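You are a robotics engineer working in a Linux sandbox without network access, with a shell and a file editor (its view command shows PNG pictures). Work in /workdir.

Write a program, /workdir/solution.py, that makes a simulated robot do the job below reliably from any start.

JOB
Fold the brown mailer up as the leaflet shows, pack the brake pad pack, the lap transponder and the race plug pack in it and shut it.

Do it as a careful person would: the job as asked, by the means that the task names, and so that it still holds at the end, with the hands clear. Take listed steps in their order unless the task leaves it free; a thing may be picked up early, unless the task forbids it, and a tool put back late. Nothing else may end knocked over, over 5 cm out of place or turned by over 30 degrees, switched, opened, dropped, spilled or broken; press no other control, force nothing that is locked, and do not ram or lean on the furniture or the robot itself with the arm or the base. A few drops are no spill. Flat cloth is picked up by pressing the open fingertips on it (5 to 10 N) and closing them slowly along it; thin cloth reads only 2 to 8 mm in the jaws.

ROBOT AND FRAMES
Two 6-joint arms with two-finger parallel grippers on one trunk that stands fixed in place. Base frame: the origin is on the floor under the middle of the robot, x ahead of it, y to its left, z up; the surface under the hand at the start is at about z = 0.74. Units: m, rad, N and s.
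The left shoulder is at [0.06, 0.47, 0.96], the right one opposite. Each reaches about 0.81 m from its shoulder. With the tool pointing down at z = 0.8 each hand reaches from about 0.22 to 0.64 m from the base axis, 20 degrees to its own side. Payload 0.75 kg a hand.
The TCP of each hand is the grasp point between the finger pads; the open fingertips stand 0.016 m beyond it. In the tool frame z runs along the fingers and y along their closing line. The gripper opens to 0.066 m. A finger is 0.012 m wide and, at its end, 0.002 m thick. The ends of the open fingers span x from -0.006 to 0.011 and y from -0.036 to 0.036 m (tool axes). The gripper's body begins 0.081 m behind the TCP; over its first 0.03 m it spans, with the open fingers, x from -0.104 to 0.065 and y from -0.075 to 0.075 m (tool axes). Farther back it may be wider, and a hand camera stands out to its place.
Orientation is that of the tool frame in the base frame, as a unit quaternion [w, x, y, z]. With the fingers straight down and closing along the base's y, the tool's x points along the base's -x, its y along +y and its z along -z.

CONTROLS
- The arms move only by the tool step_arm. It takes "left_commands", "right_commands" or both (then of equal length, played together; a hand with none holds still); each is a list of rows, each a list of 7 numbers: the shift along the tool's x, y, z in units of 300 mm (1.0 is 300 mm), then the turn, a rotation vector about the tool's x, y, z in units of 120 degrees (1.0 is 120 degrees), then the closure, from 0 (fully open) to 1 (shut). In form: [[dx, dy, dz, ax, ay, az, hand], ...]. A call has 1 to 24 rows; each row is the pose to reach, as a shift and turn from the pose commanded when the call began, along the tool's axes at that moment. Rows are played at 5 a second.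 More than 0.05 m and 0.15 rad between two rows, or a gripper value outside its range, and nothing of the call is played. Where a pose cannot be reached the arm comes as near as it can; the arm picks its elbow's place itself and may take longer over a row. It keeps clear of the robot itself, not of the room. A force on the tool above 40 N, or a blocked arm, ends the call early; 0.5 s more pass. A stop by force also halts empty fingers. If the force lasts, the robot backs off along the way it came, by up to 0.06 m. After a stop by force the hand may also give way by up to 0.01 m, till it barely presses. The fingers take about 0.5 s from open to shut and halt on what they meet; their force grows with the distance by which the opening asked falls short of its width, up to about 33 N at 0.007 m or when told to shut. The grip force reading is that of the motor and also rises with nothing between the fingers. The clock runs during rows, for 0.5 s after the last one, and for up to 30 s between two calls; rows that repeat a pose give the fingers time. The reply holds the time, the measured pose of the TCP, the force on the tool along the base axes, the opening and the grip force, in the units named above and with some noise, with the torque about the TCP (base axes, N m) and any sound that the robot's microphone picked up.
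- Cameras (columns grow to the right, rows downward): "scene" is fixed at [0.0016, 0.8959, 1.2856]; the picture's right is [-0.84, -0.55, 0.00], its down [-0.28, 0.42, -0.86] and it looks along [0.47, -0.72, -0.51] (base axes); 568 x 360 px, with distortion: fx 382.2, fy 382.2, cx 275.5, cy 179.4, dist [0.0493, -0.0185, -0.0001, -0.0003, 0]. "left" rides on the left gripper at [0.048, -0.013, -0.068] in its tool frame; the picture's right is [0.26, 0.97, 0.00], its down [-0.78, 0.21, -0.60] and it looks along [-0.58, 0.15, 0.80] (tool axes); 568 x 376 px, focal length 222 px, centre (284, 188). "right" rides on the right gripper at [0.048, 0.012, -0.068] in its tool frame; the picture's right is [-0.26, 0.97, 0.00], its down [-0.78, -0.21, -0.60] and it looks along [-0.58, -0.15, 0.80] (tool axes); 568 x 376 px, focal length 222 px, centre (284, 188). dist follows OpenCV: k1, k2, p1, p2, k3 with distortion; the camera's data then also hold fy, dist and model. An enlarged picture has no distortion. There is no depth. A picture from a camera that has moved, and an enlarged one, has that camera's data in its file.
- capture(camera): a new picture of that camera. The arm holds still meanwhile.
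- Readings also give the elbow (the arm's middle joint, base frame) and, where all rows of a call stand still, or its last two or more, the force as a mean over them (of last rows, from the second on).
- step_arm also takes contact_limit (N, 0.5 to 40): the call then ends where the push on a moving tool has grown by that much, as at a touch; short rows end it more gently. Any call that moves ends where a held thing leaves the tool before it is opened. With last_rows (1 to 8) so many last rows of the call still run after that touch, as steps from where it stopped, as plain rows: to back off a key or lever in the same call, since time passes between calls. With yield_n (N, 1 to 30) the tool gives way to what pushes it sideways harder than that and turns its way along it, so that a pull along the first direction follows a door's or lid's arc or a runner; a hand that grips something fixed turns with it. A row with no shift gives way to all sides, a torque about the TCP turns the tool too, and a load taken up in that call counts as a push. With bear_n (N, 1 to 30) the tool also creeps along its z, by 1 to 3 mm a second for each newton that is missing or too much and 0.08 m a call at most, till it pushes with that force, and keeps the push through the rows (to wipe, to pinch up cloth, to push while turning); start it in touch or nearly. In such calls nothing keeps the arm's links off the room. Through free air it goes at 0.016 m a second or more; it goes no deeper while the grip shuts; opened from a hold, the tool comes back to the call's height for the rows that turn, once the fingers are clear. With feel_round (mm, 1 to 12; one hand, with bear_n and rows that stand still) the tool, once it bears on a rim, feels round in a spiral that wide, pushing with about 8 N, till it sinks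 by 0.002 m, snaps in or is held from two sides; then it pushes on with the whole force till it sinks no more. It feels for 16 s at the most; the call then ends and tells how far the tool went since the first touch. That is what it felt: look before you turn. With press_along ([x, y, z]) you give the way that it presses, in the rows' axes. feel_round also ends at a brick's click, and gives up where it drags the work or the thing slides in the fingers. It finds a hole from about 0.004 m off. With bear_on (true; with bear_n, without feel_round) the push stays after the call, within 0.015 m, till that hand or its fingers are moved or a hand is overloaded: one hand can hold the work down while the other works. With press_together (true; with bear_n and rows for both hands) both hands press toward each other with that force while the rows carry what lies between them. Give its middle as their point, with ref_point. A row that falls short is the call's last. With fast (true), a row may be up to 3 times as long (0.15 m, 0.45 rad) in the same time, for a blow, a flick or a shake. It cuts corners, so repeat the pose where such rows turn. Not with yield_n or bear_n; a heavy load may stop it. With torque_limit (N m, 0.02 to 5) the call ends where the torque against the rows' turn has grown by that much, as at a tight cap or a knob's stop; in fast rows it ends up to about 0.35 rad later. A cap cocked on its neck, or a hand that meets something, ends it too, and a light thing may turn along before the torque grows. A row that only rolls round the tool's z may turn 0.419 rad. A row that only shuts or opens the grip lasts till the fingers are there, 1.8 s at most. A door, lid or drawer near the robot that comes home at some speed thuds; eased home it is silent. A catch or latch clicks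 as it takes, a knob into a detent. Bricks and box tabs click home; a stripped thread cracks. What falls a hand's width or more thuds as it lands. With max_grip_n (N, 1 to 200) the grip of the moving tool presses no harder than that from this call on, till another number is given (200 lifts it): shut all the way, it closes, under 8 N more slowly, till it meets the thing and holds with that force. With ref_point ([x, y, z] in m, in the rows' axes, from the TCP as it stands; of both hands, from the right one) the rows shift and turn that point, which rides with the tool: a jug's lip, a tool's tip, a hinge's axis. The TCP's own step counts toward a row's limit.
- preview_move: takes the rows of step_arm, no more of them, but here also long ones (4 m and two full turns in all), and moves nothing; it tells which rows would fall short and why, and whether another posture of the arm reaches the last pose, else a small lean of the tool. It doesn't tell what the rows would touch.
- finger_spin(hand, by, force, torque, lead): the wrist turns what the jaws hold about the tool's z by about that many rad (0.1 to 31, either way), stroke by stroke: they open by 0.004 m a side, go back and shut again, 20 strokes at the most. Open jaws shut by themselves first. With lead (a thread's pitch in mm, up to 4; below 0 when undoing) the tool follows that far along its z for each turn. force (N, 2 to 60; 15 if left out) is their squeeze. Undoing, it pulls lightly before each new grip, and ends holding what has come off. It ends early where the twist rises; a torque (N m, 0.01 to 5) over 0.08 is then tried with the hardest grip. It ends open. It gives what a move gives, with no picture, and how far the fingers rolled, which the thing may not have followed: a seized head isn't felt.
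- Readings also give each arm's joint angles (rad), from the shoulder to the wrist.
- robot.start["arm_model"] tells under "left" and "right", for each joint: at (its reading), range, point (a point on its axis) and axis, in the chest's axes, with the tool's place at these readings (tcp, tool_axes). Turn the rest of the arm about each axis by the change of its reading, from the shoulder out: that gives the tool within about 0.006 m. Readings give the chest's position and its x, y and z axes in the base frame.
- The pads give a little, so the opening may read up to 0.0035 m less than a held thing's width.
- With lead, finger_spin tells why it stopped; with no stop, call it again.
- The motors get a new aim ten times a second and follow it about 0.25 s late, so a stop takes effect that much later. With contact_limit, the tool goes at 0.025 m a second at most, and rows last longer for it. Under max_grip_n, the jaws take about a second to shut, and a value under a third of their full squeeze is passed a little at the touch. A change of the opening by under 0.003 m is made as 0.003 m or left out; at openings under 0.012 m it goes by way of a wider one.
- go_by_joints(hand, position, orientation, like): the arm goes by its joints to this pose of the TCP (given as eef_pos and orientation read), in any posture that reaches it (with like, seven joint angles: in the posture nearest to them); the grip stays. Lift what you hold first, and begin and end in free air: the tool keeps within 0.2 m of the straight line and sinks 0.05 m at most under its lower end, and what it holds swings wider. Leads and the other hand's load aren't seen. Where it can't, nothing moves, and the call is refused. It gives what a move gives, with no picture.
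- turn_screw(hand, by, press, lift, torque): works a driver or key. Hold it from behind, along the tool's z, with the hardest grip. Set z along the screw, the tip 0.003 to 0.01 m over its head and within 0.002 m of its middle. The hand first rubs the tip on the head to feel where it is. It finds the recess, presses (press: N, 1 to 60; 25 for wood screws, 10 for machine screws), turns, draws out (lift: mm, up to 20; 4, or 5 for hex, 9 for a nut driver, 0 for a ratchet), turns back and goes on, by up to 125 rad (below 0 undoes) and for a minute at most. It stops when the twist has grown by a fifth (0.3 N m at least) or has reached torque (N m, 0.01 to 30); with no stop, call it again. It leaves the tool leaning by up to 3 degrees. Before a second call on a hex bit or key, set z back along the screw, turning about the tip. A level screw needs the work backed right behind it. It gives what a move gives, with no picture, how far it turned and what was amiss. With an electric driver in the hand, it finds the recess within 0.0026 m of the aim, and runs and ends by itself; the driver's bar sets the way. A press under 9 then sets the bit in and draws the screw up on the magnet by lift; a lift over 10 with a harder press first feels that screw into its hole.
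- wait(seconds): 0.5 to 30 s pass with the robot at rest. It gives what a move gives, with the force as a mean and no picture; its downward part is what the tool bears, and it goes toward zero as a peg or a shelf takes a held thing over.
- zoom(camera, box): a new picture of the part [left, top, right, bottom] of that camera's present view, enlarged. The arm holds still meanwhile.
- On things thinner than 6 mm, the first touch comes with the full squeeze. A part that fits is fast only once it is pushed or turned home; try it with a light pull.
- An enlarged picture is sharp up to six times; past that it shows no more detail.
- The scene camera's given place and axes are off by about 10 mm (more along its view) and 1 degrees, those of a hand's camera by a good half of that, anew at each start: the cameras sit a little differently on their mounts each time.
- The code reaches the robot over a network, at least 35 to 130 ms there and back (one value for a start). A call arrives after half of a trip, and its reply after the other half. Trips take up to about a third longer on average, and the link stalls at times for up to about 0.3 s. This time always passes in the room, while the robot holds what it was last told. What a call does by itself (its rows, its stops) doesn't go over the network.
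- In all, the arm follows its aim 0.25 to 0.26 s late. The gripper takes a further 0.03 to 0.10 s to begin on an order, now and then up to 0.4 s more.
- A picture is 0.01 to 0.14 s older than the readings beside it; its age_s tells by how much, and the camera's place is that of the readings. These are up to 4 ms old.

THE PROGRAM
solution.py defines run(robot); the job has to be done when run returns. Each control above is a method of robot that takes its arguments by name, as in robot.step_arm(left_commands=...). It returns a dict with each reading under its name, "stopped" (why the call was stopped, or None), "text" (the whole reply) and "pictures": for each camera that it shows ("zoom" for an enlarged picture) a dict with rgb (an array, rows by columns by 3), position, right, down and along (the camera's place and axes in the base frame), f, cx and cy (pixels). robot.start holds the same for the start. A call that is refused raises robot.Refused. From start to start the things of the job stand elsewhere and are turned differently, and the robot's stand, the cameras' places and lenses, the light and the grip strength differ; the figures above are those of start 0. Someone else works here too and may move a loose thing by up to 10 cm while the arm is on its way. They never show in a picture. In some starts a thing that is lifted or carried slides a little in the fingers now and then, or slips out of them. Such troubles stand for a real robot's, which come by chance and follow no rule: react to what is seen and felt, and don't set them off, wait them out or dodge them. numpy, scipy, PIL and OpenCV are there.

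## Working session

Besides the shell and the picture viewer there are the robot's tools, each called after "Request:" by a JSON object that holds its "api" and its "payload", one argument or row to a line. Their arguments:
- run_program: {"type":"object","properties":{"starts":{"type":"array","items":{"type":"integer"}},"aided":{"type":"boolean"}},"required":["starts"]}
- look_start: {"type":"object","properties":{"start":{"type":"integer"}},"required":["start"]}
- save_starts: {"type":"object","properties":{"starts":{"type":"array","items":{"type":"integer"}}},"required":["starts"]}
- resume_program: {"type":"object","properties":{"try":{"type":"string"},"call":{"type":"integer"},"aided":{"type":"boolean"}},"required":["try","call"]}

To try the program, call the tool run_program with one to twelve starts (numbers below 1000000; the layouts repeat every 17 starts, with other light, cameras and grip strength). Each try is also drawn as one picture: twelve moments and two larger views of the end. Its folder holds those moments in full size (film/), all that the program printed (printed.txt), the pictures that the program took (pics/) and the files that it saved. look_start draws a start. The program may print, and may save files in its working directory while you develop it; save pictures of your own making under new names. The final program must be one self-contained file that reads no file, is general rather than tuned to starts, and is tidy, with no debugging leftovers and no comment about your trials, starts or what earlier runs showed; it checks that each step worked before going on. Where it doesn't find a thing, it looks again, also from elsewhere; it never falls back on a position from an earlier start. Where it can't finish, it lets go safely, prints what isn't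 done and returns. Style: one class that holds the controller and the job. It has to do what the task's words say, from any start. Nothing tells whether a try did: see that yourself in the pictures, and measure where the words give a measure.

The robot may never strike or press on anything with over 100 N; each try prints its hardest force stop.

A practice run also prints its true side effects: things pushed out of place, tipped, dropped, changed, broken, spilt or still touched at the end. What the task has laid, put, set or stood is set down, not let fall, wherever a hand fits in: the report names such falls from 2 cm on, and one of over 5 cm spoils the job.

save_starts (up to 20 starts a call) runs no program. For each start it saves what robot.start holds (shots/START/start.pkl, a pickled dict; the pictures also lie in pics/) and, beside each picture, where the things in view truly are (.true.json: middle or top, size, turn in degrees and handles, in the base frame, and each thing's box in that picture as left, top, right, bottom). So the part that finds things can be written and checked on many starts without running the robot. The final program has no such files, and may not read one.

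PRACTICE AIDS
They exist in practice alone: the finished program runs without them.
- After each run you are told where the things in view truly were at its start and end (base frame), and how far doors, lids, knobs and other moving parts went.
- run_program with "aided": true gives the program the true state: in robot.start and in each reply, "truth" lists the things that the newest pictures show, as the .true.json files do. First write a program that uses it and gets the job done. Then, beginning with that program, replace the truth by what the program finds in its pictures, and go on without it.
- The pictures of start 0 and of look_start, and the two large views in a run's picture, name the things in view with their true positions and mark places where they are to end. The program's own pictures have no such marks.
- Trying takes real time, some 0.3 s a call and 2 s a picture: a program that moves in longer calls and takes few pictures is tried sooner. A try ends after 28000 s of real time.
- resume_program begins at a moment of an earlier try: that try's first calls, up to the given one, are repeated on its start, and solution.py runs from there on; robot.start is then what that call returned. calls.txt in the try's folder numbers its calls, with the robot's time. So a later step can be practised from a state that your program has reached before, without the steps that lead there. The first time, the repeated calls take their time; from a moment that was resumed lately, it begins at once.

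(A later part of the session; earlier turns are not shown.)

```bash
cd /workdir && cat dev/p5_things.py dev/p3_a_observe.py
```

```text
    # ---------------------------------------------------------------- the things to pack

    @staticmethod
    def thing_colour(name, image):
        r, g, b = np.moveaxis(image + 2.0, -1, 0)
        red, blue = np.log(r / g), np.log(b / g)
        if name == BRAKE:
            return (red > 0.36) & (blue > -0.4 * red) & (r > 35)
        if name == TRANSPONDER:
            return (blue > 0.2) & (blue > -0.45 * red) & (red < -0.14) & (b > 40)
        yellow = (blue < np.interp(g, [60, 110], [-0.9, -0.58])) | (blue < -0.25 - 3.5 * np.maximum(red, 0))
        return yellow & (abs(red - 0.1) < 0.22) & (g > 50)

    def find_thing(self, name, size, view):
        """The best fit of a thing's box to its colour in a picture: how well it fills the box, and its x, y and yaw."""
        own = self.thing_colour(name, view["image"]) & ~self.finger_mask(view, 0.0)
        card, table = self.colours(view["image"])
        patches = cv2.morphologyEx(own.astype(np.uint8), cv2.MORPH_OPEN, cv2.getStructuringElement(cv2.MORPH_CROSS, (3, 3)))
        light, bridge = view["image"].max(-1), 2 * int(0.02 * view["f"] / max(view["at"][2] - TABLE, 0.08)) + 1
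        _, labels, stats, middles = cv2.connectedComponentsWithStats(
            cv2.morphologyEx(patches, cv2.MORPH_CLOSE, np.ones((bridge, bridge), np.uint8)))
        best = 0.0, None
        for k in 1 + np.argsort(-stats[1:, cv2.CC_STAT_AREA])[:4]:
            x, y, _ = unproject(view, middles[k], TABLE + 0.012)
            if stats[k, cv2.CC_STAT_AREA] < 25 or not (0.15 < x < 0.9 and abs(y) < 0.8):
                continue
            blob = cv2.fillConvexPoly(np.zeros(own.shape, np.uint8), cv2.convexHull(cv2.findNonZero(np.uint8(labels == k))), 1)
            glare = light > np.median(light[own & (blob > 0)])
            row_sums = np.pad(np.select([own, blob > 0, table, glare, card], [1, 0.6, -1, 0.3, -1]) + 0.3, 1).cumsum(1)

            def fill(place):
                inside, area = covered(row_sums, project(view, corners(size, place))[0])
                return inside - 0.3 * area, area

            first = max((np.array([x, y, yaw]) for yaw in np.radians(np.arange(0, 180, 15))), key=lambda p: fill(p)[0])
            place = minimize(lambda p: -fill(p)[0], first, method="Nelder-Mead", options=dict(
                initial_simplex=first + np.diag([0.008, 0.008, 0.2, 0])[:, :3], xatol=2e-4, fatol=0.5)).x
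            inside, area = fill(place)
            best = max(best, (inside / max(area, blob.sum()), place), key=lambda fit: fit[0])
        return best

    def search(self, views):
        """Yields these pictures, then new ones from more and more places."""
        yield views
        if self.locked:
            self.hop("right", LOADING, (0, 23, -90))
            self.follow("right", dict(tip=self.at(0, -12, 100), gap=FULL_OPEN), dict(tip=self.at(0, -8, 72)))
            views = [self.look("right")]
            self.withdraw("right")
            yield views
        yield [self.look(camera) for camera in ("scene", *HANDS)]
        for (x, y, tilt), hand in product(SEARCH_LOOKS, HANDS):
            self.jump(hand, [x, -SIDE[hand] * y, 0.98], lean(0, tilt), ELBOW_UP)
            views = [self.look(hand), self.look("scene")]
            self.withdraw(hand)
            yield views

    def best_sight(self, name, views):
        """The best fit in several pictures, with the size that fits: a thing that has fallen may stand on its edge."""
        length, width, height = THINGS[name]
        sizes = [(length, width, height)] + [(length, height, width)] * (name in self.fallen)
        return max(((*self.find_thing(name, size, view), size) for size, view in product(sizes, views)),
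                   key=lambda fit: fit[0], default=(0, None, sizes[0]))

    def notice_moves(self, views):
        """Takes note of the things that these pictures show to have been moved."""
        for name, before in self.things.items():
            fill, place, _ = self.best_sight(name, views)
            if fill > 0.7 and np.linalg.norm((place - before)[:2]) > 0.02:
                print("NOTICED", name, round(fill, 2), before.round(3), place.round(3))
                self.things[name] = place

    def locate(self, name, views=()):
        """Finds a thing. Inside the box, the walls and the other things hide much of it."""
        for views in self.search(views):
            fill, place, self.sizes[name] = self.best_sight(name, views)
            self.keep("locate", views[:3])
            print("   locate", name, round(fill, 2), None if place is None else place.round(3), self.sizes[name] if name in self.fallen else "")
            if fill > 0.6 or (fill > 0.38 and self.locked and self.in_box(name, place)):
                self.things[name] = place
                return
        raise Stuck("the %s was not found" % name)

    def hand_clear(self, tip, axes, gap, card):
        """Whether a hand at this pose keeps off the robot's platform, the leaflet and these points of the card."""
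        body = tip + BODY @ axes.T
        platform = np.maximum(body[:, 0] - PLATFORM[0], body[:, 2] - PLATFORM[1])
        leaflet = room(self.leaflet_room, body[:, :2] - np.outer(body[:, 2] - TABLE, [0.4, 0]))
        x, y, back = ((card[card[:, 2] > TABLE + 0.01] - tip) @ axes * [1000, 1000, -1000]).T
        touch = ((back > -3) & (np.abs(y) < gap * 500 + np.interp(back, [0, 51, 97], [3, 28, 78]))
                 & (x > np.interp(back, [0, 51, 85, 92], [-8, -25, -29, -110]))
                 & (x < np.interp(back, [0, 51, 70, 76], [7, 22, 25, 64])))
        return platform.min() > 0.008 and leaflet.min() > 0.01 and not touch.any()

    def ground(self, name, points):
        """The height of the tallest other thing that lies under any of these points."""
        under = [other for other, place in self.things.items()
                 if (2 * np.abs((points - place[:2]) @ rz(place[2])[:2, :2]) < self.sizes[other][:2]).all(1).any()]
        return max((self.sizes[other][2] for other in under if other != name), default=0)

    def in_box(self, name, place=None):
        place = self.things[name] if place is None else place
        return bool(np.all(np.abs(self.local(corners(self.sizes[name], place))[:, :2]) < [86, 59]))

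    def grip_place(self, name, place):
        return np.r_[place[:2], TABLE + min(self.sizes[name][2], 0.026) - 0.0095]

    def grasp_pose(self, name):
        """How to take a thing across its width: hand, offset from its middle, tool axes, opening and joints above it."""
        place, (length, width, _) = self.things[name], self.sizes[name]
        tilts = [tilt for tilt in np.radians([0, 5, -5, 10, -10, 15, -15, 20, -20]) if abs(np.sin(tilt)) * width < 0.0113]
        gaps = (min(width + 0.024, FULL_OPEN), width + 0.008)[int(self.in_box(name)):]
        gaps = [gap for gap in gaps if not self.ground(name, placed(place, [(0, -gap / 2), (0, gap / 2)]))]
        hands = sorted(HANDS, key=lambda hand: SIDE[hand] * place[1])
        card, floor = self.folded(self.state())[2], self.in_box(name) * CARD / 1000 * UP
        for along, gap, slant, tilt, hand, yaw in product((0, 0.12, -0.12, 0.22), gaps, (23, 12, 35, 18), tilts, hands,
                                                          (place[2], place[2] + np.pi)):
            lengthwise = rz(yaw)[:, 0]
            offset, axes = along * length * lengthwise + floor, turn(lengthwise * tilt) @ lean(np.degrees(yaw), slant, 180)
            tips = self.grip_place(name, place) + offset + np.outer([0, 0.05, 0.1], UP)
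            if all(self.hand_clear(tip, axes, gap, card) for tip in tips):
                path = [self.joints_for(hand, tip, axes, ELBOW_UP) for tip in tips]
                if all(q is not None and abs(q[5]) < 2.95 and 0.35 < q[4] < 2.1 and q[1] < 1.15 for q in path):
                    return hand, offset, axes, gap, path[-1]
        return None

    def pick(self, name):
        """Takes a thing up and returns the hand that holds it, or None."""
        for _ in range(3 if self.in_box(name) else 6):
            pose = self.grasp_pose(name)
            if pose is None:
                break
            hand, offset, axes, gap, q = pose
            tip, hover = self.grip_place(name, self.things[name]) + offset, 0.035
            if self.locked:
                self.jump(hand, self.spot(hand, *LOADING) + 0.02 * UP, axes, q)
            if self.locked and abs(self.local(tip)[0]) < 200:
                self.move(hand, tip + 0.1 * UP)
                hover = 0.062
            else:
                self.jump(hand, tip + 0.1 * UP, axes, q)
            self.move(hand, tip + hover * UP, gap=FULL_OPEN, speed=0.08, free=True)
            self.settle(hand, 0.0015)
            view = self.look(hand)
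            fill, place = self.find_thing(name, self.sizes[name], view)
            self.keep("pick", [view])
            print("pick", name, hand, round(fill, 2), None if place is None else (place - self.things[name]).round(3))
            if fill > 0.5:
                moved, turned = (place - self.things[name])[:2], wrap(2 * (place[2] - self.things[name][2])) / 2
                self.things[name] = place
                near = np.linalg.norm(moved) < 0.02 and abs(turned) < 0.15
                if near and self.grasp(hand, name, tip + [*moved, 0], rz(turned) @ axes, gap):
                    return hand
            self.withdraw(hand)
            if fill < 0.6:
                self.locate(name)
        return None

    def grasp(self, hand, name, tip, axes, gap):
        """Shuts the fingers lightly on a thing and lifts it a little; tells whether it is held."""
        self.follow(hand, dict(tip=np.r_[tip[:2], self.goal[hand][0][2] - 0.005], axes=axes, gap=gap, speed=0.04),
                    dict(), dict(), dict(tip=tip, speed=0.05))
        self.grip(hand, 0, squeeze=14, rows=7)
        self.move(hand, tip + 0.02 * UP, speed=0.06)
        self.where("lifted", hand)
        if self.holds(hand, name):
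            self.carried, self.taken_from = (hand, name), (tip, axes, self.joints(hand))
        else:
            self.grip(hand, gap)
        return bool(self.carried)

    def withdraw(self, hand):
        """Takes an empty hand up and to its place beside the mailer."""
        if hand in self.adrift:
            self.jump(hand, *self.tip(hand))
        tip = self.goal[hand][0]
        self.follow(hand, dict(tip=np.r_[tip[:2], max(tip[2], TABLE + 0.105)]), dict(gap=FULL_OPEN))
        if not self.locked:
            self.jump(hand, [0.36, -SIDE[hand] * 0.28, 0.92], lean(SIDE[hand] * 50, 10), ELBOW_UP)
            return
        if abs(self.local(tip)[0]) < 200:
            self.move(hand, self.spot(hand, *LOADING))
        self.hop(hand, np.add(LOADING, [0, 0, 60]), PARK[1])
        self.park(hand)

    def holds(self, hand, name):
        return abs(self.reading[hand + "_gripper_width"] - self.sizes[name][1]) < 0.005

    def carry(self, name, set_down, *arguments):
        """Picks a thing up and has it set down; if it slips on the way, it is looked for and taken up again."""
        for _ in range(5):
            hand = self.pick(name)
            if hand is None:
                if self.locked and self.in_box(name):
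                    return
                raise Stuck("the %s could not be picked up" % name)
            try:
                views = [set_down(hand, name, *arguments)]
            except Slipped:
                print("SLIPPED", name, self.robot.n, self.local(self.tip(hand)[0]).round(0))
                self.carried = None
                self.fallen.add(name)
                self.wait(1)
            else:
                self.withdraw(hand)
                self.locate(name, views)
                return
            self.jump(hand, *self.tip(hand))
            self.move(hand, np.r_[self.goal[hand][0][:2], TABLE + 0.105])
            self.grip(hand, FULL_OPEN)
            views = [self.look(hand)]
            self.withdraw(hand)
            self.locate(name, views)
        raise Stuck("the %s slipped again and again" % name)

    def release(self, hand, gap):
        self.carried = None
        self.grip(hand, gap, rows=4)

    def make_room(self, way):
        """Sets aside the things that lie where the mailer is to slide or be folded; tells whether there were any."""
        rim = blank_edges(10.0)[0] * 1.07
        swept = np.vstack([placed(place, rim) for place in way[1:]] + [placed(place, WORK_AREA) for place in (way[-1], BENCH)])
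        area = cv2.convexHull(np.float32(swept))
        for count in range(8):
            names = [name for name, place in self.things.items() if overlap(area, self.sizes[name], place) > -0.002]
            if not names:
                return count > 0
            self.carry(max(names, key=lambda name: abs(self.things[name][1])), self.set_aside, area)
        raise Stuck("the things could not be set aside")

    def set_aside(self, hand, name, area):
        """Sets a carried thing down on the nearest free spot outside an area, and looks at it there."""
        here, size = self.things[name], self.sizes[name]
        spots = [np.array([x, -SIDE[hand] * y, yaw]) for x in np.arange(0.27, 0.56, 0.02) for y in np.arange(0.26, 0.6, 0.02)
                 for yaw in here[2] + np.radians([0, 40, -40, 80])]
        spots = (spot for spot in sorted(spots, key=lambda spot: np.linalg.norm((spot - here) * [1, 1, 0.05]))
                 if overlap(area, size, spot) < -0.02 and room(self.table_room, corners(size, spot)[:, :2]).min() > 0.03
                 and all(np.linalg.norm((spot - place)[:2]) > 0.11 for other, place in self.things.items() if other != name))
        for spot in spots:
            tip, axes = self.grip_place(name, spot), rz(spot[2] - here[2]) @ self.level(hand)
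            rows = self.route(hand, [dict(tip=self.goal[hand][0] + 0.015 * UP), dict(tip=tip + 0.035 * UP, axes=axes, speed=0.1),
                                     dict(tip=tip + 0.008 * UP, speed=0.06), dict(tip=tip - 0.001 * UP, speed=0.02)])
            away = self.line(hand, tip + 0.1 * UP, start=rows[-1])
            if self.hand_clear(tip, axes, FULL_OPEN, self.folded(self.state())[2]) and self.reachable(hand, rows + away):
                print("aside", name, spot.round(3))
                self.play(**{hand: rows})
                self.release(hand, size[1] + 0.022)
                self.follow(hand, dict(tip=tip + 0.03 * UP), dict(tip=tip + 0.095 * UP, gap=FULL_OPEN))
                return self.look(hand)
        raise Stuck("there is no room for the %s" % name)

    def level(self, hand):
        """The hand's axes, rolled about the carried thing's length so that the jaws close level."""
        axes = self.goal[hand][1]
        return turn(unit(np.cross(UP, axes[:, 1])) * np.arcsin(axes[2, 1])) @ axes

    def reachable(self, hand, rows):
        q = self.joints(hand)
        for tip, axes, *_ in rows:
            q = self.joints_for(hand, tip, axes, q)
            if q is None or abs(q[4]) < 0.3 or abs(q[5]) >= ROLL_STOP:
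                return False
        return True

    def shift_in_hand(self, hand, name, level):
        """How far a carried thing's middle lies along its length from the fingertips, in millimetres."""
        view = self.look(hand)
        self.keep("held", [view])
        (tcp, tool), tip = view["tool"], self.grip_place(name, BENCH)
        rest, change = tip - level @ TIP, level @ tool.T
        as_on_table = dict(view, at=rest + change @ (view["at"] - tcp), axes=change @ view["axes"], tool=(rest, level))
        fill, place = self.find_thing(name, self.sizes[name], as_on_table)
        print("   in hand %.2f" % fill, None if place is None else (place - BENCH).round(3))
        shift = (place[:2] - tip[:2]) @ self.towards(hand, 0, 1000, 0)[:2] if fill > 0.5 else 0.0
        return shift - np.clip(shift, -2, 2)

    def put_in(self, hand, name):
        """Sets a carried thing down in the box; beside a side wall it is tipped a little, so that the fingers fit."""
        (u, slant), (length, width, height) = LAYOUT[name], 1000 * np.array(self.sizes[name])
        slant *= width > height
        slants = (0, np.degrees(np.arccos(-self.level(hand)[2, 2])), -90)
        self.move(hand, self.goal[hand][0] + 0.07 * UP)
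        if abs(self.local(self.goal[hand][0])[0]) < 200:
            self.move(hand, self.spot(hand, *LOADING))
        self.hop(hand, LOADING, slants)
        tipped, edge, level = ry(np.radians(-slant)), np.array([np.sign(slant) * width / 2, 0, 0]), self.tool(hand, *slants)
        axes = self.frame()[1] @ tipped @ self.frame()[1].T @ level
        footprint = [self.at(u + a * (width - 8), b * (length - 8), 0)[:2]
                     for a, b in product(np.linspace(-0.5, 0.5, 5), repeat=2)]
        ground, held = 1000 * self.ground(name, np.array(footprint)), 1000 * (self.grip_place(name, BENCH)[2] - TABLE)
        u, _, w = [u, 0, CARD + ground] - edge + tipped @ (edge + [0, 0, held - 1])
        self.follow(hand, dict(tip=self.spot(hand, 150, -25, 100)), dict(tip=self.at(u - 0.6 * slant, -3, 95), axes=axes),
                    free=True)
        self.settle(hand)
        v = np.clip(3.5 - self.shift_in_hand(hand, name, level), -8, 15)
        self.follow(hand, dict(tip=self.at(u - 0.5 * slant, v - 3, 80), speed=0.05),
                    dict(tip=self.at(u - 0.1 * slant, v - 2, w + 14), speed=0.08),
                    dict(tip=self.at(u, v, w + 6), speed=0.03), dict(tip=self.at(u, v, w), speed=0.02))
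        self.where("down", hand)
        self.release(hand, (width + 7) / 1000)
        self.follow(hand, dict(tip=self.goal[hand][0] - 0.025 * axes[:, 2], speed=0.05),
                    dict(tip=self.at(0, -8, 72), axes=level), dict(gap=FULL_OPEN), dict(), dict())
        self.packed(name, hand)
        return self.look(hand)

    def pack(self, name):
        self.until(lambda: self.in_box(name), self.carry, name, self.put_in)
        self.observe()
    # ---------------------------------------------------------------- seeing how far the mailer is folded

    def evidence(self, view, views):
        """Adds maps to a view: where the robot hides the mailer, where card and background are, and edges by direction."""
        hands = [other for other in views if other["camera"] in HANDS]
        hidden = np.uint8(self.finger_mask(view, 0.002, hands))
        for hand in hands:
            if hand["camera"] != view["camera"]:
                tcp, tool = hand["tool"]
                for part in np.split(BODY + TIP, [8, 12, 16]):
                    paint(hidden, view, tcp + np.vstack([part, part * [0.2, 0.5, 0] - 0.11 * UP]) @ tool.T)
                joints = [*chain(hand["camera"], hand["q"])[2][1:4], tcp - 0.13 * tool[:, 2]]
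                for a, b in zip(joints, joints[1:]):
                    paint(hidden, view, np.vstack([p + 0.055 * s * np.eye(3) for p in np.linspace(a, b, 9) for s in (-1, 1)]))
        image, free = view["image"], hidden == 0
        card, table = self.colours(image)
        bright = ~card & (image.min(-1) > 110)
        tone = np.log(image + 20) @ np.float32([[1, 1.5], [0, 0], [0, -1.5]])
        dy, dx = np.gradient(cv2.GaussianBlur(tone, (0, 0), 0.8), axis=(0, 1))
        near = cv2.dilate(np.uint8(card), np.ones((7, 7), np.uint8)) * free
        ways = np.float32(np.arange(8) * np.pi / 8)
        slopes = np.array([np.linalg.norm(dx * np.cos(a) + dy * np.sin(a), axis=-1) for a in ways])
        edges = np.clip(slopes / 0.03 - 0.4, 0, 1) * (slopes > 0.88 * slopes.max(0)) * near
        region = np.float32(card * 1.0 - (table | bright)) * free
        view.update(hidden=~free, tone=tone, card=np.float32(card),
                    region=cv2.resize(region, None, fx=0.5, fy=0.5, interpolation=cv2.INTER_AREA),
                    edges=np.array([cv2.GaussianBlur(cv2.dilate(e, np.ones((4, 4), np.uint8)), (0, 0), 1.5) for e in edges]))

    def state(self):
        return np.r_[self.place, list(self.angles.values())]

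    def folded(self, state):
        """Each panel's origin and axes, and the points and directions of all edges, for a place and crease angles."""
        origin, axes = self.frame(state[:3])
        shifts, turns = map(np.array, zip(*panel_frames(dict(zip(PANELS, state[3:])), self.base).values()))
        shifts, turns = origin + shifts @ axes.T / 1000, axes @ turns
        points, out, owner, _ = card_edges()
        points, along = np.einsum("nij,knj->kni", turns[owner], [points, out[:, [1, 0, 2]] * [-1, 1, 0]])
        return shifts, turns, shifts[owner] + points, along

    def in_sight(self, view, state, model):
        """The edge points that a camera sees: their numbers, their pixels and the pixel steps of a millimetre along them."""
        shifts, turns, points, along = model
        flat, out, owner, crease = card_edges()
        eyes = np.einsum("kji,kj->ki", turns, view["at"] - shifts)
        ray = eyes[owner] - flat
        face = ray[:, 2] * (flat[:, 2] - CARD / 2000) > 0
        pixels, depth = project(view, points)
        seen = np.flatnonzero(np.where(crease > 0, face & (np.abs(state[3 + crease]) > 30), face | ((ray * out).sum(1) > 0))
                              & (depth > 0.03) & np.all((pixels > 3) & (pixels < np.array(view["card"].shape[::-1]) - 3), 1))
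        seen = seen[~view["hidden"][tuple(pixels[seen, ::-1].astype(int).T)]]
        rays = (points[seen] - view["at"]) @ turns
        share = (CARD / 2000 - eyes[:, 2:]) / (rays[..., 2] + 1e-12)
        panel = np.arange(len(PANELS))[:, None]
        behind = (share > 0) & (share < 1) & (panel != owner[seen]) & (panel_at(eyes[:, None] + share[..., None] * rays) == panel)
        seen = seen[~behind.any(0)]
        return seen, pixels[seen], project(view, points[seen] + 0.001 * along[seen])[0] - pixels[seen]

    def outline(self, view, model):
        """The mailer's silhouette at half the picture's size."""
        owner = card_edges()[2]
        pixels, depth = project(view, model[2])
        mask, pixels = np.zeros(view["region"].shape, np.uint8), np.int32(np.clip(pixels, -4000, 4000) * 2 - 2)
        for panel in np.unique(owner[depth > 0.012]):
            cv2.fillConvexPoly(mask, cv2.convexHull(pixels[(owner == panel) & (depth > 0.012)]), 1, shift=2)
        return mask

    def agreement(self, views, state):
        """How well the mailer in this state explains the card colour and the edges in the pictures."""
        model, total = self.folded(state), 0.0
        for view in views:
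            _, pixels, steps = self.in_sight(view, state, model)
            way = np.round(np.arctan2(-steps[:, 0], steps[:, 1]) * 8 / np.pi).astype(int) % 8
            support = view["edges"][(way, *pixels[:, ::-1].astype(int).T)]
            total += 12 * (support - 0.35) @ np.minimum(np.hypot(*steps.T), 2)
            total += (view["region"] * self.outline(view, model)).sum()
        return total

    def refine(self, views, state, expected, spread):
        """Fits the state to the nearest edges; returns it and the share of the edges that were found."""
        size = len(state)
        prior = np.diag(np.r_[spread, [0.0007] * 3 * len(views)] ** -2.0)
        x, mean = (np.r_[s, np.zeros(3 * len(views))] for s in (state, expected))
        for reach in (0.005, 0.004, 0.003, 0.002, 0.002):
            model = self.folded(x[:size])
            moved = [self.folded(x[:size] + step)[2] for step in 1e-3 * np.diag(spread)]
            normal, gradient, found = prior.copy(), prior @ (x - mean), []
            for k, view in enumerate(views):
                free = np.r_[:size, size + 3 * k:size + 3 * k + 3]
                view = dict(view, at=view["at"] + x[free[-3:]])
                seen, pixels, steps = self.in_sight(view, x, model)
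                across, scale = unit(steps[:, ::-1] * [1, -1] + 1e-12), view["f"] / project(view, model[2][seen])[1]
                offsets = np.arange(-24, 24.1, 0.5)
                line = pixels[:, None] + offsets[:, None] * across[:, None]
                tone = np.mean([sample(view["tone"], line + s * steps[:, None]) for s in (-2, 0, 2)], 0)
                card = sample(view["card"], line)
                strength = np.linalg.norm(tone[:, 8:-4] - tone[:, 4:-8], axis=-1) * (card[:, :-12] + card[:, 12:] > 0.5)
                width = np.clip(reach * scale, 2, 20)
                nearness = np.exp(-0.3 * (offsets[6:-6] / width[:, None]) ** 2)
                shift, strength = self.peaks(np.sqrt(strength) * nearness, offsets[6:-6], width)
                points = np.array([m[seen] for m in moved] + [model[2][seen] - 1e-5 * e for e in np.eye(3)])
                slope = ((project(view, points)[0] - pixels) * across).sum(-1).T / np.r_[1e-3 * spread, [1e-5] * 3]
                noise = 0.5 + 0.0005 * scale
                weight = np.clip(strength / 0.2 - 1, 0, 1) / (1 + (2.5 * shift / width) ** 2) / (5 * noise ** 2)
                normal[np.ix_(free, free)] += slope.T @ (slope * weight[:, None])
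                gradient[free] -= slope.T @ (shift * weight)
                found += list(strength > 0.22)
            x = x - np.linalg.solve(normal, gradient)
        return x[:size], np.sum(found) / max(len(found), 60)

    def fit_mailer(self, views, creases, far=False):
        """Searches round the expected state, widely in these creases, for the state that the pictures show."""
        expected = self.state()
        wide = [3 + list(PANELS).index(name) for name in creases]
        spread = np.r_[0.02, 0.02, 0.15, [0.2 if name in self.locked else 5 for name in PANELS]]
        spread[wide] = 25
        searches = [(k, step * spread[k], 5) for step in ((1.2, 0.6, 0.3, 0.15) if far else (0.15,)) for k in range(3)]
        searches += [(k, 4, 20) for k in wide] + [(k, 0.08 * spread[k], 3) for k in range(3)] + [(k, 1.5, 3) for k in wide]
        state = expected.copy()
        for k, step, count in searches:
            trials = state + np.outer(np.arange(-count, count + 1) * step, np.eye(len(state))[k])
            state = max((t for t in trials if k < 3 or -40 < t[k] < 170),
                        key=lambda t: self.agreement(views, t) - 40 * abs(t[k] - expected[k]) / spread[k])
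        return self.refine(views, state, expected, spread)

    def observe(self, *creases):
        """Finds where the mailer lies and how its creases stand; the named ones may be far from what is expected."""
        for half in (0.17, 0.3, 0.22):
            pixel, depth = project(self.posed(self.overview), self.at(0, 20, 70))
            size = np.array([1.58, 1]) * half * self.overview["f"] / depth
            box = np.clip([pixel - size, pixel + size], 0, self.overview["image"].shape[1::-1])
            views = [self.look(hand) for hand in HANDS] + [self.look("scene", box.ravel())]
            for view in views:
                self.evidence(view, views)
            state, found = max((self.fit_mailer(views, creases, far) for far in (False, True)),
                               key=lambda fit: self.agreement(views, fit[0]))
            self.report(creases, views, state, found)
            if found > 0.6:
                self.place, self.angles = state[:3], dict(zip(PANELS, state[3:]))
                return views
            creases = [name for name in list(PANELS)[1:] if name not in self.locked]
        raise Stuck("the mailer does not look as it should")
```

```bash
cd /workdir && cat dev/p6_fold.py
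```

```text
    # ---------------------------------------------------------------- front and back walls

    def start_front(self, hand):
        """Lifts the blank's front edge, gets a finger under it and breaks the front crease over that finger."""
        other, front = OTHER[hand], self.towards(hand, 0, -1, 0)
        lifter, holder = self.tool(hand, 0, 7, 0), self.tool(other, 39, 0, 0)
        self.play(**{other: self.line(other, self.spot(other, 15, 92, 60), holder, 0.03),
                     hand: self.line(hand, self.spot(hand, 10, -78, 60), lifter, FULL_OPEN)})
        self.base = "back"
        self.hold(other, (0, 92, CARD), holder, 0.03, "back")
        for angle, force in ((42, 11), (46, 13), (50, 14), (50, 15)):
            if self.angles["back"] > 11.5:
                break
            self.raise_edge(hand, "front", (0, -103.7), (0, 1), lifter, "back", angle, 15, force)
            self.observe("back")
        if self.angles["back"] < 7:
            raise Stuck("the front edge did not come up")
        axes, point = self.tool(hand, 0, 23, 0), (22, -104)
        under = self.against(hand, "front", point, axes, FULL_OPEN, front) - 0.002 * UP
        self.follow(hand, dict(tip=under + 0.012 * front + 0.008 * UP, axes=axes, speed=0.06), dict(tip=under, speed=0.03))
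        self.lift_off(other, 45)
        bend = np.degrees(np.arcsin(min(self.local(under + self.toe(axes, FULL_OPEN, front))[2] / 48, 0.8)))
        holder = self.tool(other, 41, 0, 0)
        floor = self.spot(other, 34, 17, CARD) - self.toe(holder, 0.036)
        self.follow(other, dict(tip=floor + 0.045 * UP, axes=holder, gap=0.036), dict(tip=floor + 0.018 * UP, speed=0.07))
        self.say("under", cams=(hand,))
        self.base = "floor"
        self.angles["front"] = bend
        first = (bend, (22, -101), (0, 23, 0), FULL_OPEN, 4)
        bent, push = self.against(hand, "front", first[1], axes, FULL_OPEN, front), self.facing(hand, "front", (0, 1, 4))
        ramp = np.linspace(0.1, 1, 10)
        self.play(**{hand: [(under + (bent - under) * s, axes, 0.0, push * s) for s in ramp],
                     other: [(floor + 0.018 * UP * max(1 - 1.5 * s, 0), holder, self.closure[other], -UP * 28 * s)
                             for s in ramp]})
        self.observe("front")
        high = (72, (22, -100), (18, 20, 0), FULL_OPEN, 3)
        self.braced(hand, self.sweep(hand, "front", "front", [first, high], front, 4), 28)
        self.wait(5)
        self.say("72", cams=(hand,))
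        self.braced(hand, self.sweep(hand, "front", "front", [high, (32, (22, -101), (12, 21, 0), FULL_OPEN, 0)], front, 7))
        self.angles["front"] = 38
        self.lift_off(other, 15)

    def fold_front(self, hand):
        """Folds the front wall far enough over that it springs back to upright."""
        other, front = OTHER[hand], self.towards(hand, 0, -1, 0)
        if self.angles["front"] < 22:
            self.start_front(hand)
        self.hold(other, (33, 39, CARD), self.tool(other, 33, 0, 0), 0.025, "front", height=15)
        point, now = (22, -100), self.angles["front"]
        if now > 22:
            stops = [(32, (22, -101), (12, 21, 0), FULL_OPEN, 0), (70, point, (16, 25, 2), 0.06, 4),
                     (100, point, (16, 31, 12), 0.04, 4.5), (125, point, (16, 35, 18), 0.028, 5),
                     (152, point, (16, 38, 23), 0.018, 5)]
            first = int(now > 60)
            rows = self.sweep(hand, "front", "front", [(now - 6, *stops[first][1:4], 0)] + stops[first + 1:4], front)
            if np.linalg.norm(rows[0][0] - self.goal[hand][0]) > 0.04:
                self.come(hand, rows[0], (0, -8, 60), (0, -8, 12))
            self.braced(hand, rows)
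            self.braced(hand, self.sweep(hand, "front", "front", stops[3:], front, 2), 21)
            self.wait(6)
            self.say("front over", cams=(hand,))
            back = [(*stop[:4], stop[4] * share) for stop, share in zip(stops[:0:-1], (1, 0.7, 0.2, 0))]
            self.braced(hand, self.sweep(hand, "front", "front", back, front, 7), 21)
            self.angles.update({"front": 87, "left front ear": -12, "right front ear": -12})
        self.move(hand, self.goal[hand][0] + self.towards(hand, 0.02, 0, 0.05))
        self.park(hand)
        self.observe("front", "back", "left front ear", "right front ear")
        self.lift_off(other, 80)
        self.park(other)

    def start_back(self, hand):
        """Raises the back wall part of the way, with a finger under a wing and the lid as a lever."""
        other, wing, point, finger = OTHER[hand], hand + " wing", (113, 180), self.towards(hand, 1, 1, 0)
        holder = self.tool(other, 28, 0, 0)
        self.play(**{hand: self.line(hand, self.spot(hand, 150, 140, 100), self.tool(hand, 30, 0, 45), FULL_OPEN),
                     other: self.line(other, self.spot(other, 20, -10, 90), holder, 0.02)})
        self.hold(other, (0, -13, CARD), holder, 0.02, "back")
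        now = max(self.angles["back"] - 3, 2)
        stops = [(now, point, (43, 0, 90), FULL_OPEN, 0), (now + 9, point, (43, 0, 85), FULL_OPEN, 1),
                 (max(now + 10, 35), point, (46, 0, 60), FULL_OPEN, 1.5), (76, point, (52, 0, 15), FULL_OPEN, 1.5)]
        rows = self.sweep(hand, wing, "back", stops, finger, 3)
        rows = [(np.maximum(tip, [-1, -1, TABLE + 0.002 - self.toe(axes, FULL_OPEN)[2]]), axes, *rest)
                for tip, axes, *rest in rows]
        self.come(hand, rows[0], (32, 0, 35), (26, 0, 3), speed=0.04)
        self.braced(hand, rows)
        self.wait(5)
        self.say("72", cams=(hand,))
        self.braced(hand, self.sweep(hand, wing, "back", [stops[-1], (25, point, (46, 0, 60), FULL_OPEN, 0)], finger))
        self.angles["back"] = 33
        self.move(hand, self.goal[hand][0] + self.towards(hand, 0.075, 0, 0.015))
        self.lift_off(other, 75)

    def fold_back(self, hand):
        """Folds the back wall far enough over that it springs back to upright."""
        other, high, above, angle = OTHER[hand], (55, 0, 0), (22, 0, 0), 151
        if self.angles["back"] < 22:
            self.start_back(hand)
        holder = self.tool(other, 32, 0, 0)
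        self.move(other, self.spot(other, 190, 15, 65), holder, 0.06)
        self.hold(other, (193, 15, CARD), holder, 0.06, "back")
        now = self.angles["back"]
        if now > 22:
            for slant in (8, 14, 20, 26):
                point = 58, 232 + slant / 4
                lever = [(now - 4, point, (53, slant, 0), 0, 0), (now + 8, point, (53, slant - 2, 0), 0, 0.7),
                         (max(now + 10, 76), (58, 232), high, 0, 1), (120, (50, 230), (45, -10, 0), 0, 1),
                         (140, (30, 224), above, 0, 1)]
                rows = self.sweep(hand, "tuck", "back", lever, step=4)
                if self.joints_for(hand, rows[0][0] + [0.003, 0, 0], rows[0][1], ELBOW_UP) is not None:
                    break
            slide = [(140, (30, 210), above, 0, 1), (angle - 6, (20, 150), above, 0, 2.5), (angle - 1, (10, 120), above, 0, 4)]
            press = [(angle - 1, (10, 112), above, 0, 4), (angle, (10, 106), above, 0, 7)]
            self.come(hand, rows[0], (85, 0, 25), (30, 0, 5))
            self.braced(hand, rows + self.sweep(hand, "lid", "back", slide) + self.sweep(hand, "back", "back", press))
            self.wait(6)
            self.say("back over", cams=(hand, other))
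            self.braced(hand, self.sweep(hand, "lid", "back", slide[::-1]) + self.sweep(hand, "tuck", "back", lever[:1:-1]))
            self.angles.update(back=87, lid=5)
            self.move(hand, self.goal[hand][0] + self.towards(hand, 0.1, 0, 0.01))
        self.lift_off(other, 60)
        self.park(*HANDS)
        self.observe("back", "lid", "front")

    # ---------------------------------------------------------------- ears and side walls

    def fold_ear(self, hand, wall, angle):
        """Pushes an ear in, low down, where the push does not lean its wall."""
        name, (sign, heights, slants) = "%s %s ear" % (hand, wall), EAR_PUSH[wall]
        points, now = [(121, sign * (54 + height)) for height in heights], self.angles[name]
        stops = [(now - 13, points[0], slants[0], 0, 0), (now + 8, points[0], slants[0], 0, 1.5),
                 (90, points[1], slants[1], 0, 1.7), (angle, points[2], slants[2], 0, 2)]
        if wall == "back":
            self.hop(hand, ASIDE, slants[0])
        rows = self.sweep(hand, name, name, stops, step=6)
        self.come(hand, rows[0], (70, 0, 65), (30, 0, 15))
        self.braced(hand, rows)
        self.wait(6)
        self.say(name + " over", cams=(hand,))
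        self.braced(hand, self.sweep(hand, name, name, [stops[-1], (76, points[1], slants[1], 0, 0)], step=8))
        self.angles[name] = 92
        self.follow(hand, dict(tip=self.goal[hand][0] + self.towards(hand, 0.06, 0, 0.04)),
                    dict(tip=self.spot(hand, *ASIDE), gap=FULL_OPEN))
        self.hop(hand, *PARK)
        self.observe(name, wall)

    def right_wall(self, hand, wall):
        """Pushes the front or back wall upright again."""
        now = self.angles[wall]
        if wall == "front":
            rows = self.sweep(hand, wall, wall, [(now - 16, (55, -97), (25, 5, 0), 0, 0), (92, (55, -97), (25, 5, 0), 0, 1)])
            self.come(hand, rows[0], (30, 0, 50))
        else:
            stops = [(now - 9, (112, 176), (55, 0, 0), 0, 0), (88.5 - 0.55 * self.angles["lid"], (112, 176), (55, 0, 0), 0, 0.3)]
            rows = self.sweep(hand, hand + " wing", wall, stops, step=2)
            self.come(hand, rows[0], (70, -40, 20), (45, 0, 10))
        self.braced(hand, rows + rows[-1:] + rows[::-2])
        self.angles[wall] = 86
        self.move(hand, self.goal[hand][0] + self.towards(hand, 0.06, 0, 0.06 if wall == "front" else 0.01))
        self.park(hand)
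        self.observe(wall)

    def fold_ears(self, hand):
        other = OTHER[hand]
        holder = self.tool(other, 32, 0, 0)
        self.move(other, self.spot(other, 175, 0, 70), holder, 0.06)
        self.hold(other, (162, 0, CARD), holder, 0.06)
        for wall, angle in (("front", 156), ("back", 158)):
            self.until(lambda: self.angles["%s %s ear" % (hand, wall)] > 82, self.fold_ear, hand, wall, angle)
        for wall in ("front", "back"):
            self.until(lambda: self.angles[wall] > 82.5, self.right_wall, hand, wall)
        self.lift_off(other, 60)
        self.park(other)

    def start_side(self, hand):
        """Lifts the edge of a side flap, wedges a finger under it and breaks its first crease."""
        creases, out = [hand + name for name in (" outer", " top", " inner")], self.towards(hand, 1, 0, 0)
        inner = creases[2]
        for angle, force in ((47, 13), (50, 15), (52, 16), (55, 16)):
            self.raise_edge(hand, inner, (210.5, -8), (-1, 0), self.tool(hand, 15, 0, 90), inner, angle, 12, force)
            self.angles[inner] = 8
            self.move(hand, self.goal[hand][0] + 0.02 * UP)
            self.observe(inner)
            print("   end height %.1f" % self.local(self.on(hand, inner, (210.5, 0, 0)))[2])
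            if self.local(self.on(hand, inner, (210.5, 0, 0)))[2] > 3:
                break
        slant = (45, 0, 90)
        axes = self.tool(hand, *slant)
        toe = self.toe(axes, FULL_OPEN, out)
        self.follow(hand, dict(tip=self.spot(hand, 222, -6, 25) - toe, axes=axes),
                    dict(tip=self.spot(hand, 220, -6, 6) - toe, speed=0.06),
                    dict(tip=self.spot(hand, 219, -6, 2) - toe, speed=0.025),
                    dict(tip=self.spot(hand, 203, -6, 2) - toe, speed=0.03, push=-2 * out))
        self.say("under", cams=(hand,))
        stops = [((1, 1, 7), (201, -6), slant, FULL_OPEN, 1), ((10, 6, 15), (197, -6), slant, FULL_OPEN, 1.4),
                 ((48, 6, 18), (194, -6), slant, FULL_OPEN, 1.4)]
        self.braced(hand, self.sweep(hand, inner, creases, stops, out))
        self.wait(2)
        self.say("48", cams=(hand,))
        self.braced(hand, self.sweep(hand, inner, creases, [stops[-1], ((12, 0, 5), (196, -6), slant, FULL_OPEN, 0)], out, 8))
        self.angles.update(zip(creases, (20, 2, 8)))
        self.move(hand, self.goal[hand][0] + 0.04 * out)
        self.observe(creases[0], inner)

    def roll_side(self, hand):
        """Rolls a side wall over the ears, pinches it together and pushes its tabs into their slots."""
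        other, out = OTHER[hand], self.towards(hand, 1, 0, 0)
        creases = [hand + name for name in (" outer", " top", " inner")]
        inner, now, above = creases[2], np.array([self.angles[name] for name in creases]), (-6, 12, -90)
        over = ((90, 62, 23), (187, -6), (38, 11, -31), 0, 3.5)
        stops = [(now - [8, 0, 0], (197, -6), (43, 0, 0), 0, 0), ((45, 6, 18), (192, -6), (48, 0, 0), 0, 1.4),
                 ((90, 8, 20), (190, -6), (38, 8, -22), 0, 1.6), over]
        rows = self.sweep(hand, inner, creases, stops)
        self.come(hand, rows[0], (35, 0, 12))
        self.braced(hand, rows)
        self.say("over", cams=(hand,))
        self.lift_off(other, 10)
        self.follow(other, dict(tip=self.spot(other, 50, -12, 72), axes=self.tool(other, 32, 12, -70)),
                    dict(tip=self.spot(other, 120, -30, 100)))
        self.park(other)
        self.observe()
        stops = [((90, 65, 23), (192, -6), above, 0, 3.5), ((90, 65, 23), (192, -6), above, FULL_OPEN, 3.5),
                 ((90, 88, 25), (192, -6), above, 0.062, 3.5), ((90, 90, 45), (192, -6), above, 0.042, 3.5),
                 ((90, 90, 62), (198, -6), (-3, 12, -90), 0.032, 2)]
        rows = self.sweep(hand, inner, creases, [over, stops[0]]) + self.sweep(hand, inner, creases, stops[:2], -out)
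        self.play(**{hand: rows})
        self.play(**{hand: [(*row[:3], row[3] * UP) for row in self.sweep(hand, inner, creases, stops[1:], -out)]})
        self.move(hand, self.spot(hand, 75, -6, 28), self.tool(hand, 0, 12, -90), speed=0.02)
        self.say("eased", cams=(other,))

    def lock_side(self, hand):
        """Pinches a rolled side wall together and rocks the hand, so that the inner finger drives the tabs into their slots."""
        for attempt in range(5):
            upright, rocked = self.tool(hand, 2 + min(attempt, 2) * 2, 12, -90), self.tool(hand, -13 - attempt, 12, -90)
            self.follow(hand, *(dict(tip=self.spot(hand, 89.5 - max(gap, 8) / 2, -6, 28), axes=upright, gap=gap / 1000)
                                for gap in (26, 20, 14, 0, 0, 0, 0)[2 * (attempt > 0):]), squeeze=200)
            self.where("pinch", hand)
            if self.reading[hand + "_gripper_width"] > 0.0105:
                self.follow(hand, *(dict(axes=self.tool(hand, tilt, 12, -90), push=-8 * UP) for tilt in (5, 8, 11, 11)))
                self.where("freed", hand)
            swing = turn_vector(upright.T @ rocked)
            self.follow(hand, *(dict(axes=upright @ turn(swing * s), push=-(7 + 2 * attempt) * UP)
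                                for s in (0, 0.2, 0.4, 0.6, 0.8, 1, 1, 1)))
            self.where("rocked", hand)
            if self.sounds.count("click") >= 2:
                break
            self.follow(hand, dict(axes=self.tool(hand, -8, 12, -90), gap=0.013), dict(), dict())
        print("   sounds", attempt, self.sounds)
        upright_wall = {hand + " outer": 89.6, hand + " top": 80, hand + " inner": 99.5}
        self.angles.update(upright_wall)
        self.follow(hand, dict(axes=self.tool(hand, -6, 12, -90)), dict(gap=0.03), dict(), dict())
        self.move(hand, self.goal[hand][0] - 0.08 * self.goal[hand][1][:, 2])
        self.park(hand)
        self.observe(hand + " outer")
        if self.angles[hand + " outer"] > 85 and self.sounds.count("click") >= 2:
            ears = [hand + " front ear", hand + " back ear"]
            self.angles.update(upright_wall, **dict.fromkeys(ears, 90))
            self.locked.update(upright_wall, ears)

    def fold_side(self, hand):
        other = OTHER[hand]
        holder = self.tool(other, 10, 18, -86)
        self.follow(other, dict(tip=self.spot(other, 60, -35, 110), axes=holder, gap=0), dict(tip=self.spot(other, 42, -24, 60)))
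        self.hold(other, (33, -8, CARD), holder, 0.0)
        self.until(lambda: self.angles[hand + " outer"] > 12, self.start_side, hand)
        self.sounds = []
        self.roll_side(hand)
        self.lock_side(hand)
        if hand + " inner" not in self.locked:
            raise Stuck("the %s side wall did not lock" % hand)

    def centre_box(self, hand):
        self.until(lambda: self.lies_at(BOX_PLACE, (0.013, 0.022, 0.09)), self.drag_box, hand)

    def drag_box(self, hand):
        """Takes the open box by a finished side wall and draws it back to the middle between the arms."""
        def on_wall(lift, **more):
            axes = self.tool(hand, 0, 12, -90)
            return dict(tip=self.spot(hand, 85, -6, 38) - lift * axes[:, 2], axes=axes, **more)

        self.follow(hand, on_wall(0.07, gap=0.034), on_wall(0, speed=0.07), *[dict(gap=0)] * 4)
        self.place = BOX_PLACE.copy()
        self.follow(hand, *[on_wall(0, speed=0.03)] * 4, *[dict(gap=0.034)] * 3, on_wall(0.07))
        self.park(hand)
        self.observe()

    # ---------------------------------------------------------------- the lid

    def start_wings(self):
        """Breaks each wing's crease with a pinch, while the other hand holds the box by the other wing."""
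        grips = {hand: (hand + " wing", (92, 172), 27) for hand in HANDS}
        self.play(**{hand: self.line(hand, self.spot(hand, 160, 20, 180), self.tool(hand, 27, 4, 0)) for hand in HANDS})
        self.take(grips)
        self.bend(grips, dict(zip(WINGS, (0, 100))))
        self.wait(4)
        self.bend(grips, dict(zip(WINGS, (25, 42))))
        self.bend(grips, dict(zip(WINGS, (100, 42))))
        self.wait(4)
        self.bend(grips, dict.fromkeys(WINGS, 48))
        self.leave(*HANDS)
        self.observe(*WINGS, "lid")

    def squeeze_wings(self):
        """Squeezes both wings far over towards the lid at once, so that the pushes on the box cancel."""
        front, over, back = self.towards("right", 0, -1, 0), {}, {}
        for hand, wing in zip(HANDS, WINGS):
            last = 160 + (np.clip(92 - self.angles[wing], -4, 7) if self.angles[wing] > 70 else 0)
            stops = [(angle, (112.3, 176), (58, 4, 0), 0.0055 + 0.035 * np.sin(np.radians(max(angle, 55))), force)
                     for angle, force in ((32, 0), (50, 1), (65, 2), (90, 3), (115, 3), (135, 3), (last, 2))]
            over[hand] = self.sweep(hand, wing, wing, stops, front)
            back[hand] = self.sweep(hand, wing, wing, [(*stop[:4], 0) for stop in stops[:1:-1]], front, 8)
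        self.play(**{hand: self.route(hand, [dict(tip=tip - 0.05 * axes[:, 2] + 0.025 * UP, axes=axes, gap=0.035),
                                             dict(tip=tip - 0.03 * axes[:, 2]), dict(tip=tip, speed=0.07)])
                     for hand, ((tip, axes, *_), *_) in over.items()})
        self.play(**over)
        self.wait(6)
        self.say("wings over")
        self.play(**back)
        self.angles.update(dict.fromkeys(WINGS, 90))
        self.leave(*HANDS)
        self.park(*HANDS)
        self.observe(*WINGS, "lid")

    def fold_wings(self):
        """Folds the wings at least square; one that stands out would catch on top of its side wall."""
        self.centre_box("right")
        self.until(lambda: min(map(self.angles.get, WINGS)) > 36, self.start_wings)
        self.until(lambda: min(map(self.angles.get, WINGS)) > 88.5, self.squeeze_wings)

    def roof(self, hand, stops):
        """Rows with one fingertip on the lid and one on the tuck.

        A stop is the two angles, the first finger's distance off the lid, the second one's from the tuck's
        crease, and the forces on lid and tuck.
        """
        rows = []
        for first, last in zip(stops[:1] + stops, stops):
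            count = int(np.abs(np.subtract(first, last)) @ [1 / 2.5, 1 / 6, 0.3, 0, 0, 0]) + 2
            for lid, tuck, off, reach, on_lid, on_tuck in np.linspace(first, last, count)[1:]:
                self.angles.update(lid=lid, tuck=tuck)
                a, b = self.on(hand, "lid", (8, 190, -off)), self.on(hand, "tuck", (8, 217.3 + reach, 0))
                span = self.local(a) - self.local(b)
                axes = self.tool(hand, 22, np.degrees(np.arctan2(span[2], span[1])), 0)
                rows.append(((a + b) / 2 - 0.005 * axes[:, 0], axes, max(1 - np.linalg.norm(a - b) / FULL_OPEN, 0),
                             self.facing(hand, "tuck", (0, 0, on_tuck)) + self.facing(hand, "lid", (0, 0, on_lid))))
                self.trace(rows[-1])
        return rows

    def hold_box(self, hand):
        """Sees to it that a hand presses on top of its side wall. If it was shoved off, a wing may have caught."""
        if self.pins(hand):
            return
        if self.push[hand] is not None:
            self.free_box(hand)
            if self.angles["lid"] < 18:
                self.squeeze_wings()
            self.move(OTHER[hand], self.spot(OTHER[hand], 50, -25, 215))
        self.hop(hand, (200, -10, 130), (25, -5, 180))
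        self.hold(hand, (90.8, -22, 61), self.tool(hand, 38, 0, 180), 0.044, "lid", "tuck", force=22)

    def free_box(self, hand):
        self.lift_off(hand, 30)
        self.park(OTHER[hand])
        self.move(hand, self.spot(hand, 200, -10, 130))
        self.hop(hand, *PARK)
        self.observe("lid")

    def fold_tuck(self, hand):
        """Breaks the tuck flap's crease with a pinch."""
        self.hold_box(OTHER[hand])
        grips = {hand: ("tuck", (30, 231), 18)}
        self.move(hand, self.spot(hand, 120, 10, 245))
        self.take(grips)
        self.bend(grips, dict(tuck=105, lid=-16))
        self.wait(4)
        self.say("105")
        self.bend(grips, dict(tuck=55, lid=5))
        self.leave(hand)
        self.move(hand, self.spot(hand, 50, -25, 215), gap=FULL_OPEN)
        self.observe("lid", "tuck")

    def bend_lid(self, hand):
        """Breaks the lid's crease from behind, which leads the wings in between the side walls."""
        self.hold_box(OTHER[hand])
        now = self.angles["lid"]
        *stops, eased = [(angle, (12, 203), (32, -6, 0), 0, force)
                         for angle, force in ((now - 6, 0), (now + 8, 2), (36, 2.5), (49, 2.8), (62, 3), (24, 0))]
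        self.come(hand, self.sweep(hand, "lid", "lid", stops[:1])[0], (0, 0, 65))
        for leg in (stops[:3], stops[2:4], stops[3:]):
            self.braced(hand, self.sweep(hand, "lid", "lid", leg, step=3), 22)
            if not self.pins(OTHER[hand]):
                break
        self.wait(2)
        self.say("lid 62", cams=HANDS)
        self.braced(hand, self.sweep(hand, "lid", "lid", [leg[-1], eased]), 22)
        self.angles["lid"] = 32
        self.above_lid(hand)

    def above_lid(self, hand):
        self.follow(hand, dict(), dict(tip=np.r_[self.goal[hand][0][:2], TABLE + 0.185]),
                    dict(tip=self.spot(hand, 30, -15, 190), axes=self.tool(hand, 22, -14, 0), gap=FULL_OPEN))
        self.observe("lid", "tuck")

    def tuck_in(self, hand):
        """Steers the tuck flap in behind the front wall with one finger while the other presses the lid down."""
        self.hold_box(OTHER[hand])
        lid, tuck = self.angles["lid"], self.angles["tuck"]
        stops = [(lid, min(tuck, 75) - 10, 6, 39, 0, 0), (38, 70, 5, 39, 0, 1.5), (41, 90, 5, 39, 0, 2), (44, 116, 4, 39, 0, 3),
                 (50, 114, 0, 39, 0.5, 2.8), (62, 110, 0, 39, 2, 2.3), (70, 102, 0, 30, 4, 1.5), (78, 90, 0, 19, 4, 0),
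                 (80, 20, 0, 22, 4, 0), (91, -15, 0, 22, 6, 0)]
        self.come(hand, self.roof(hand, stops[:1])[0], (0, 5, 35))
        self.angles["back"] = 89
        self.braced(hand, self.roof(hand, stops[:6]), 22)
        self.say("62", cams=HANDS)
        self.braced(hand, self.roof(hand, stops[5:]), 22)
        self.wait(4)
        self.where("pressed", hand)
        self.angles.update(lid=90, tuck=90)
        self.above_lid(hand)

    def shut(self):
        self.until(lambda: self.angles["tuck"] > 45, self.fold_tuck, "right")
        self.until(lambda: self.angles["lid"] > 22, self.bend_lid, "right")
        self.until(self.is_shut, self.tuck_in, "right")
        self.free_box("left")
        if not self.is_shut():
            raise Stuck("the lid has come open again")

    def is_shut(self):
        """Under a lid that lies this low, a tuck that is bent this far can only be inside the front wall."""
        return self.angles["back"] + self.angles["lid"] > 175 and self.angles["tuck"] > 55
```

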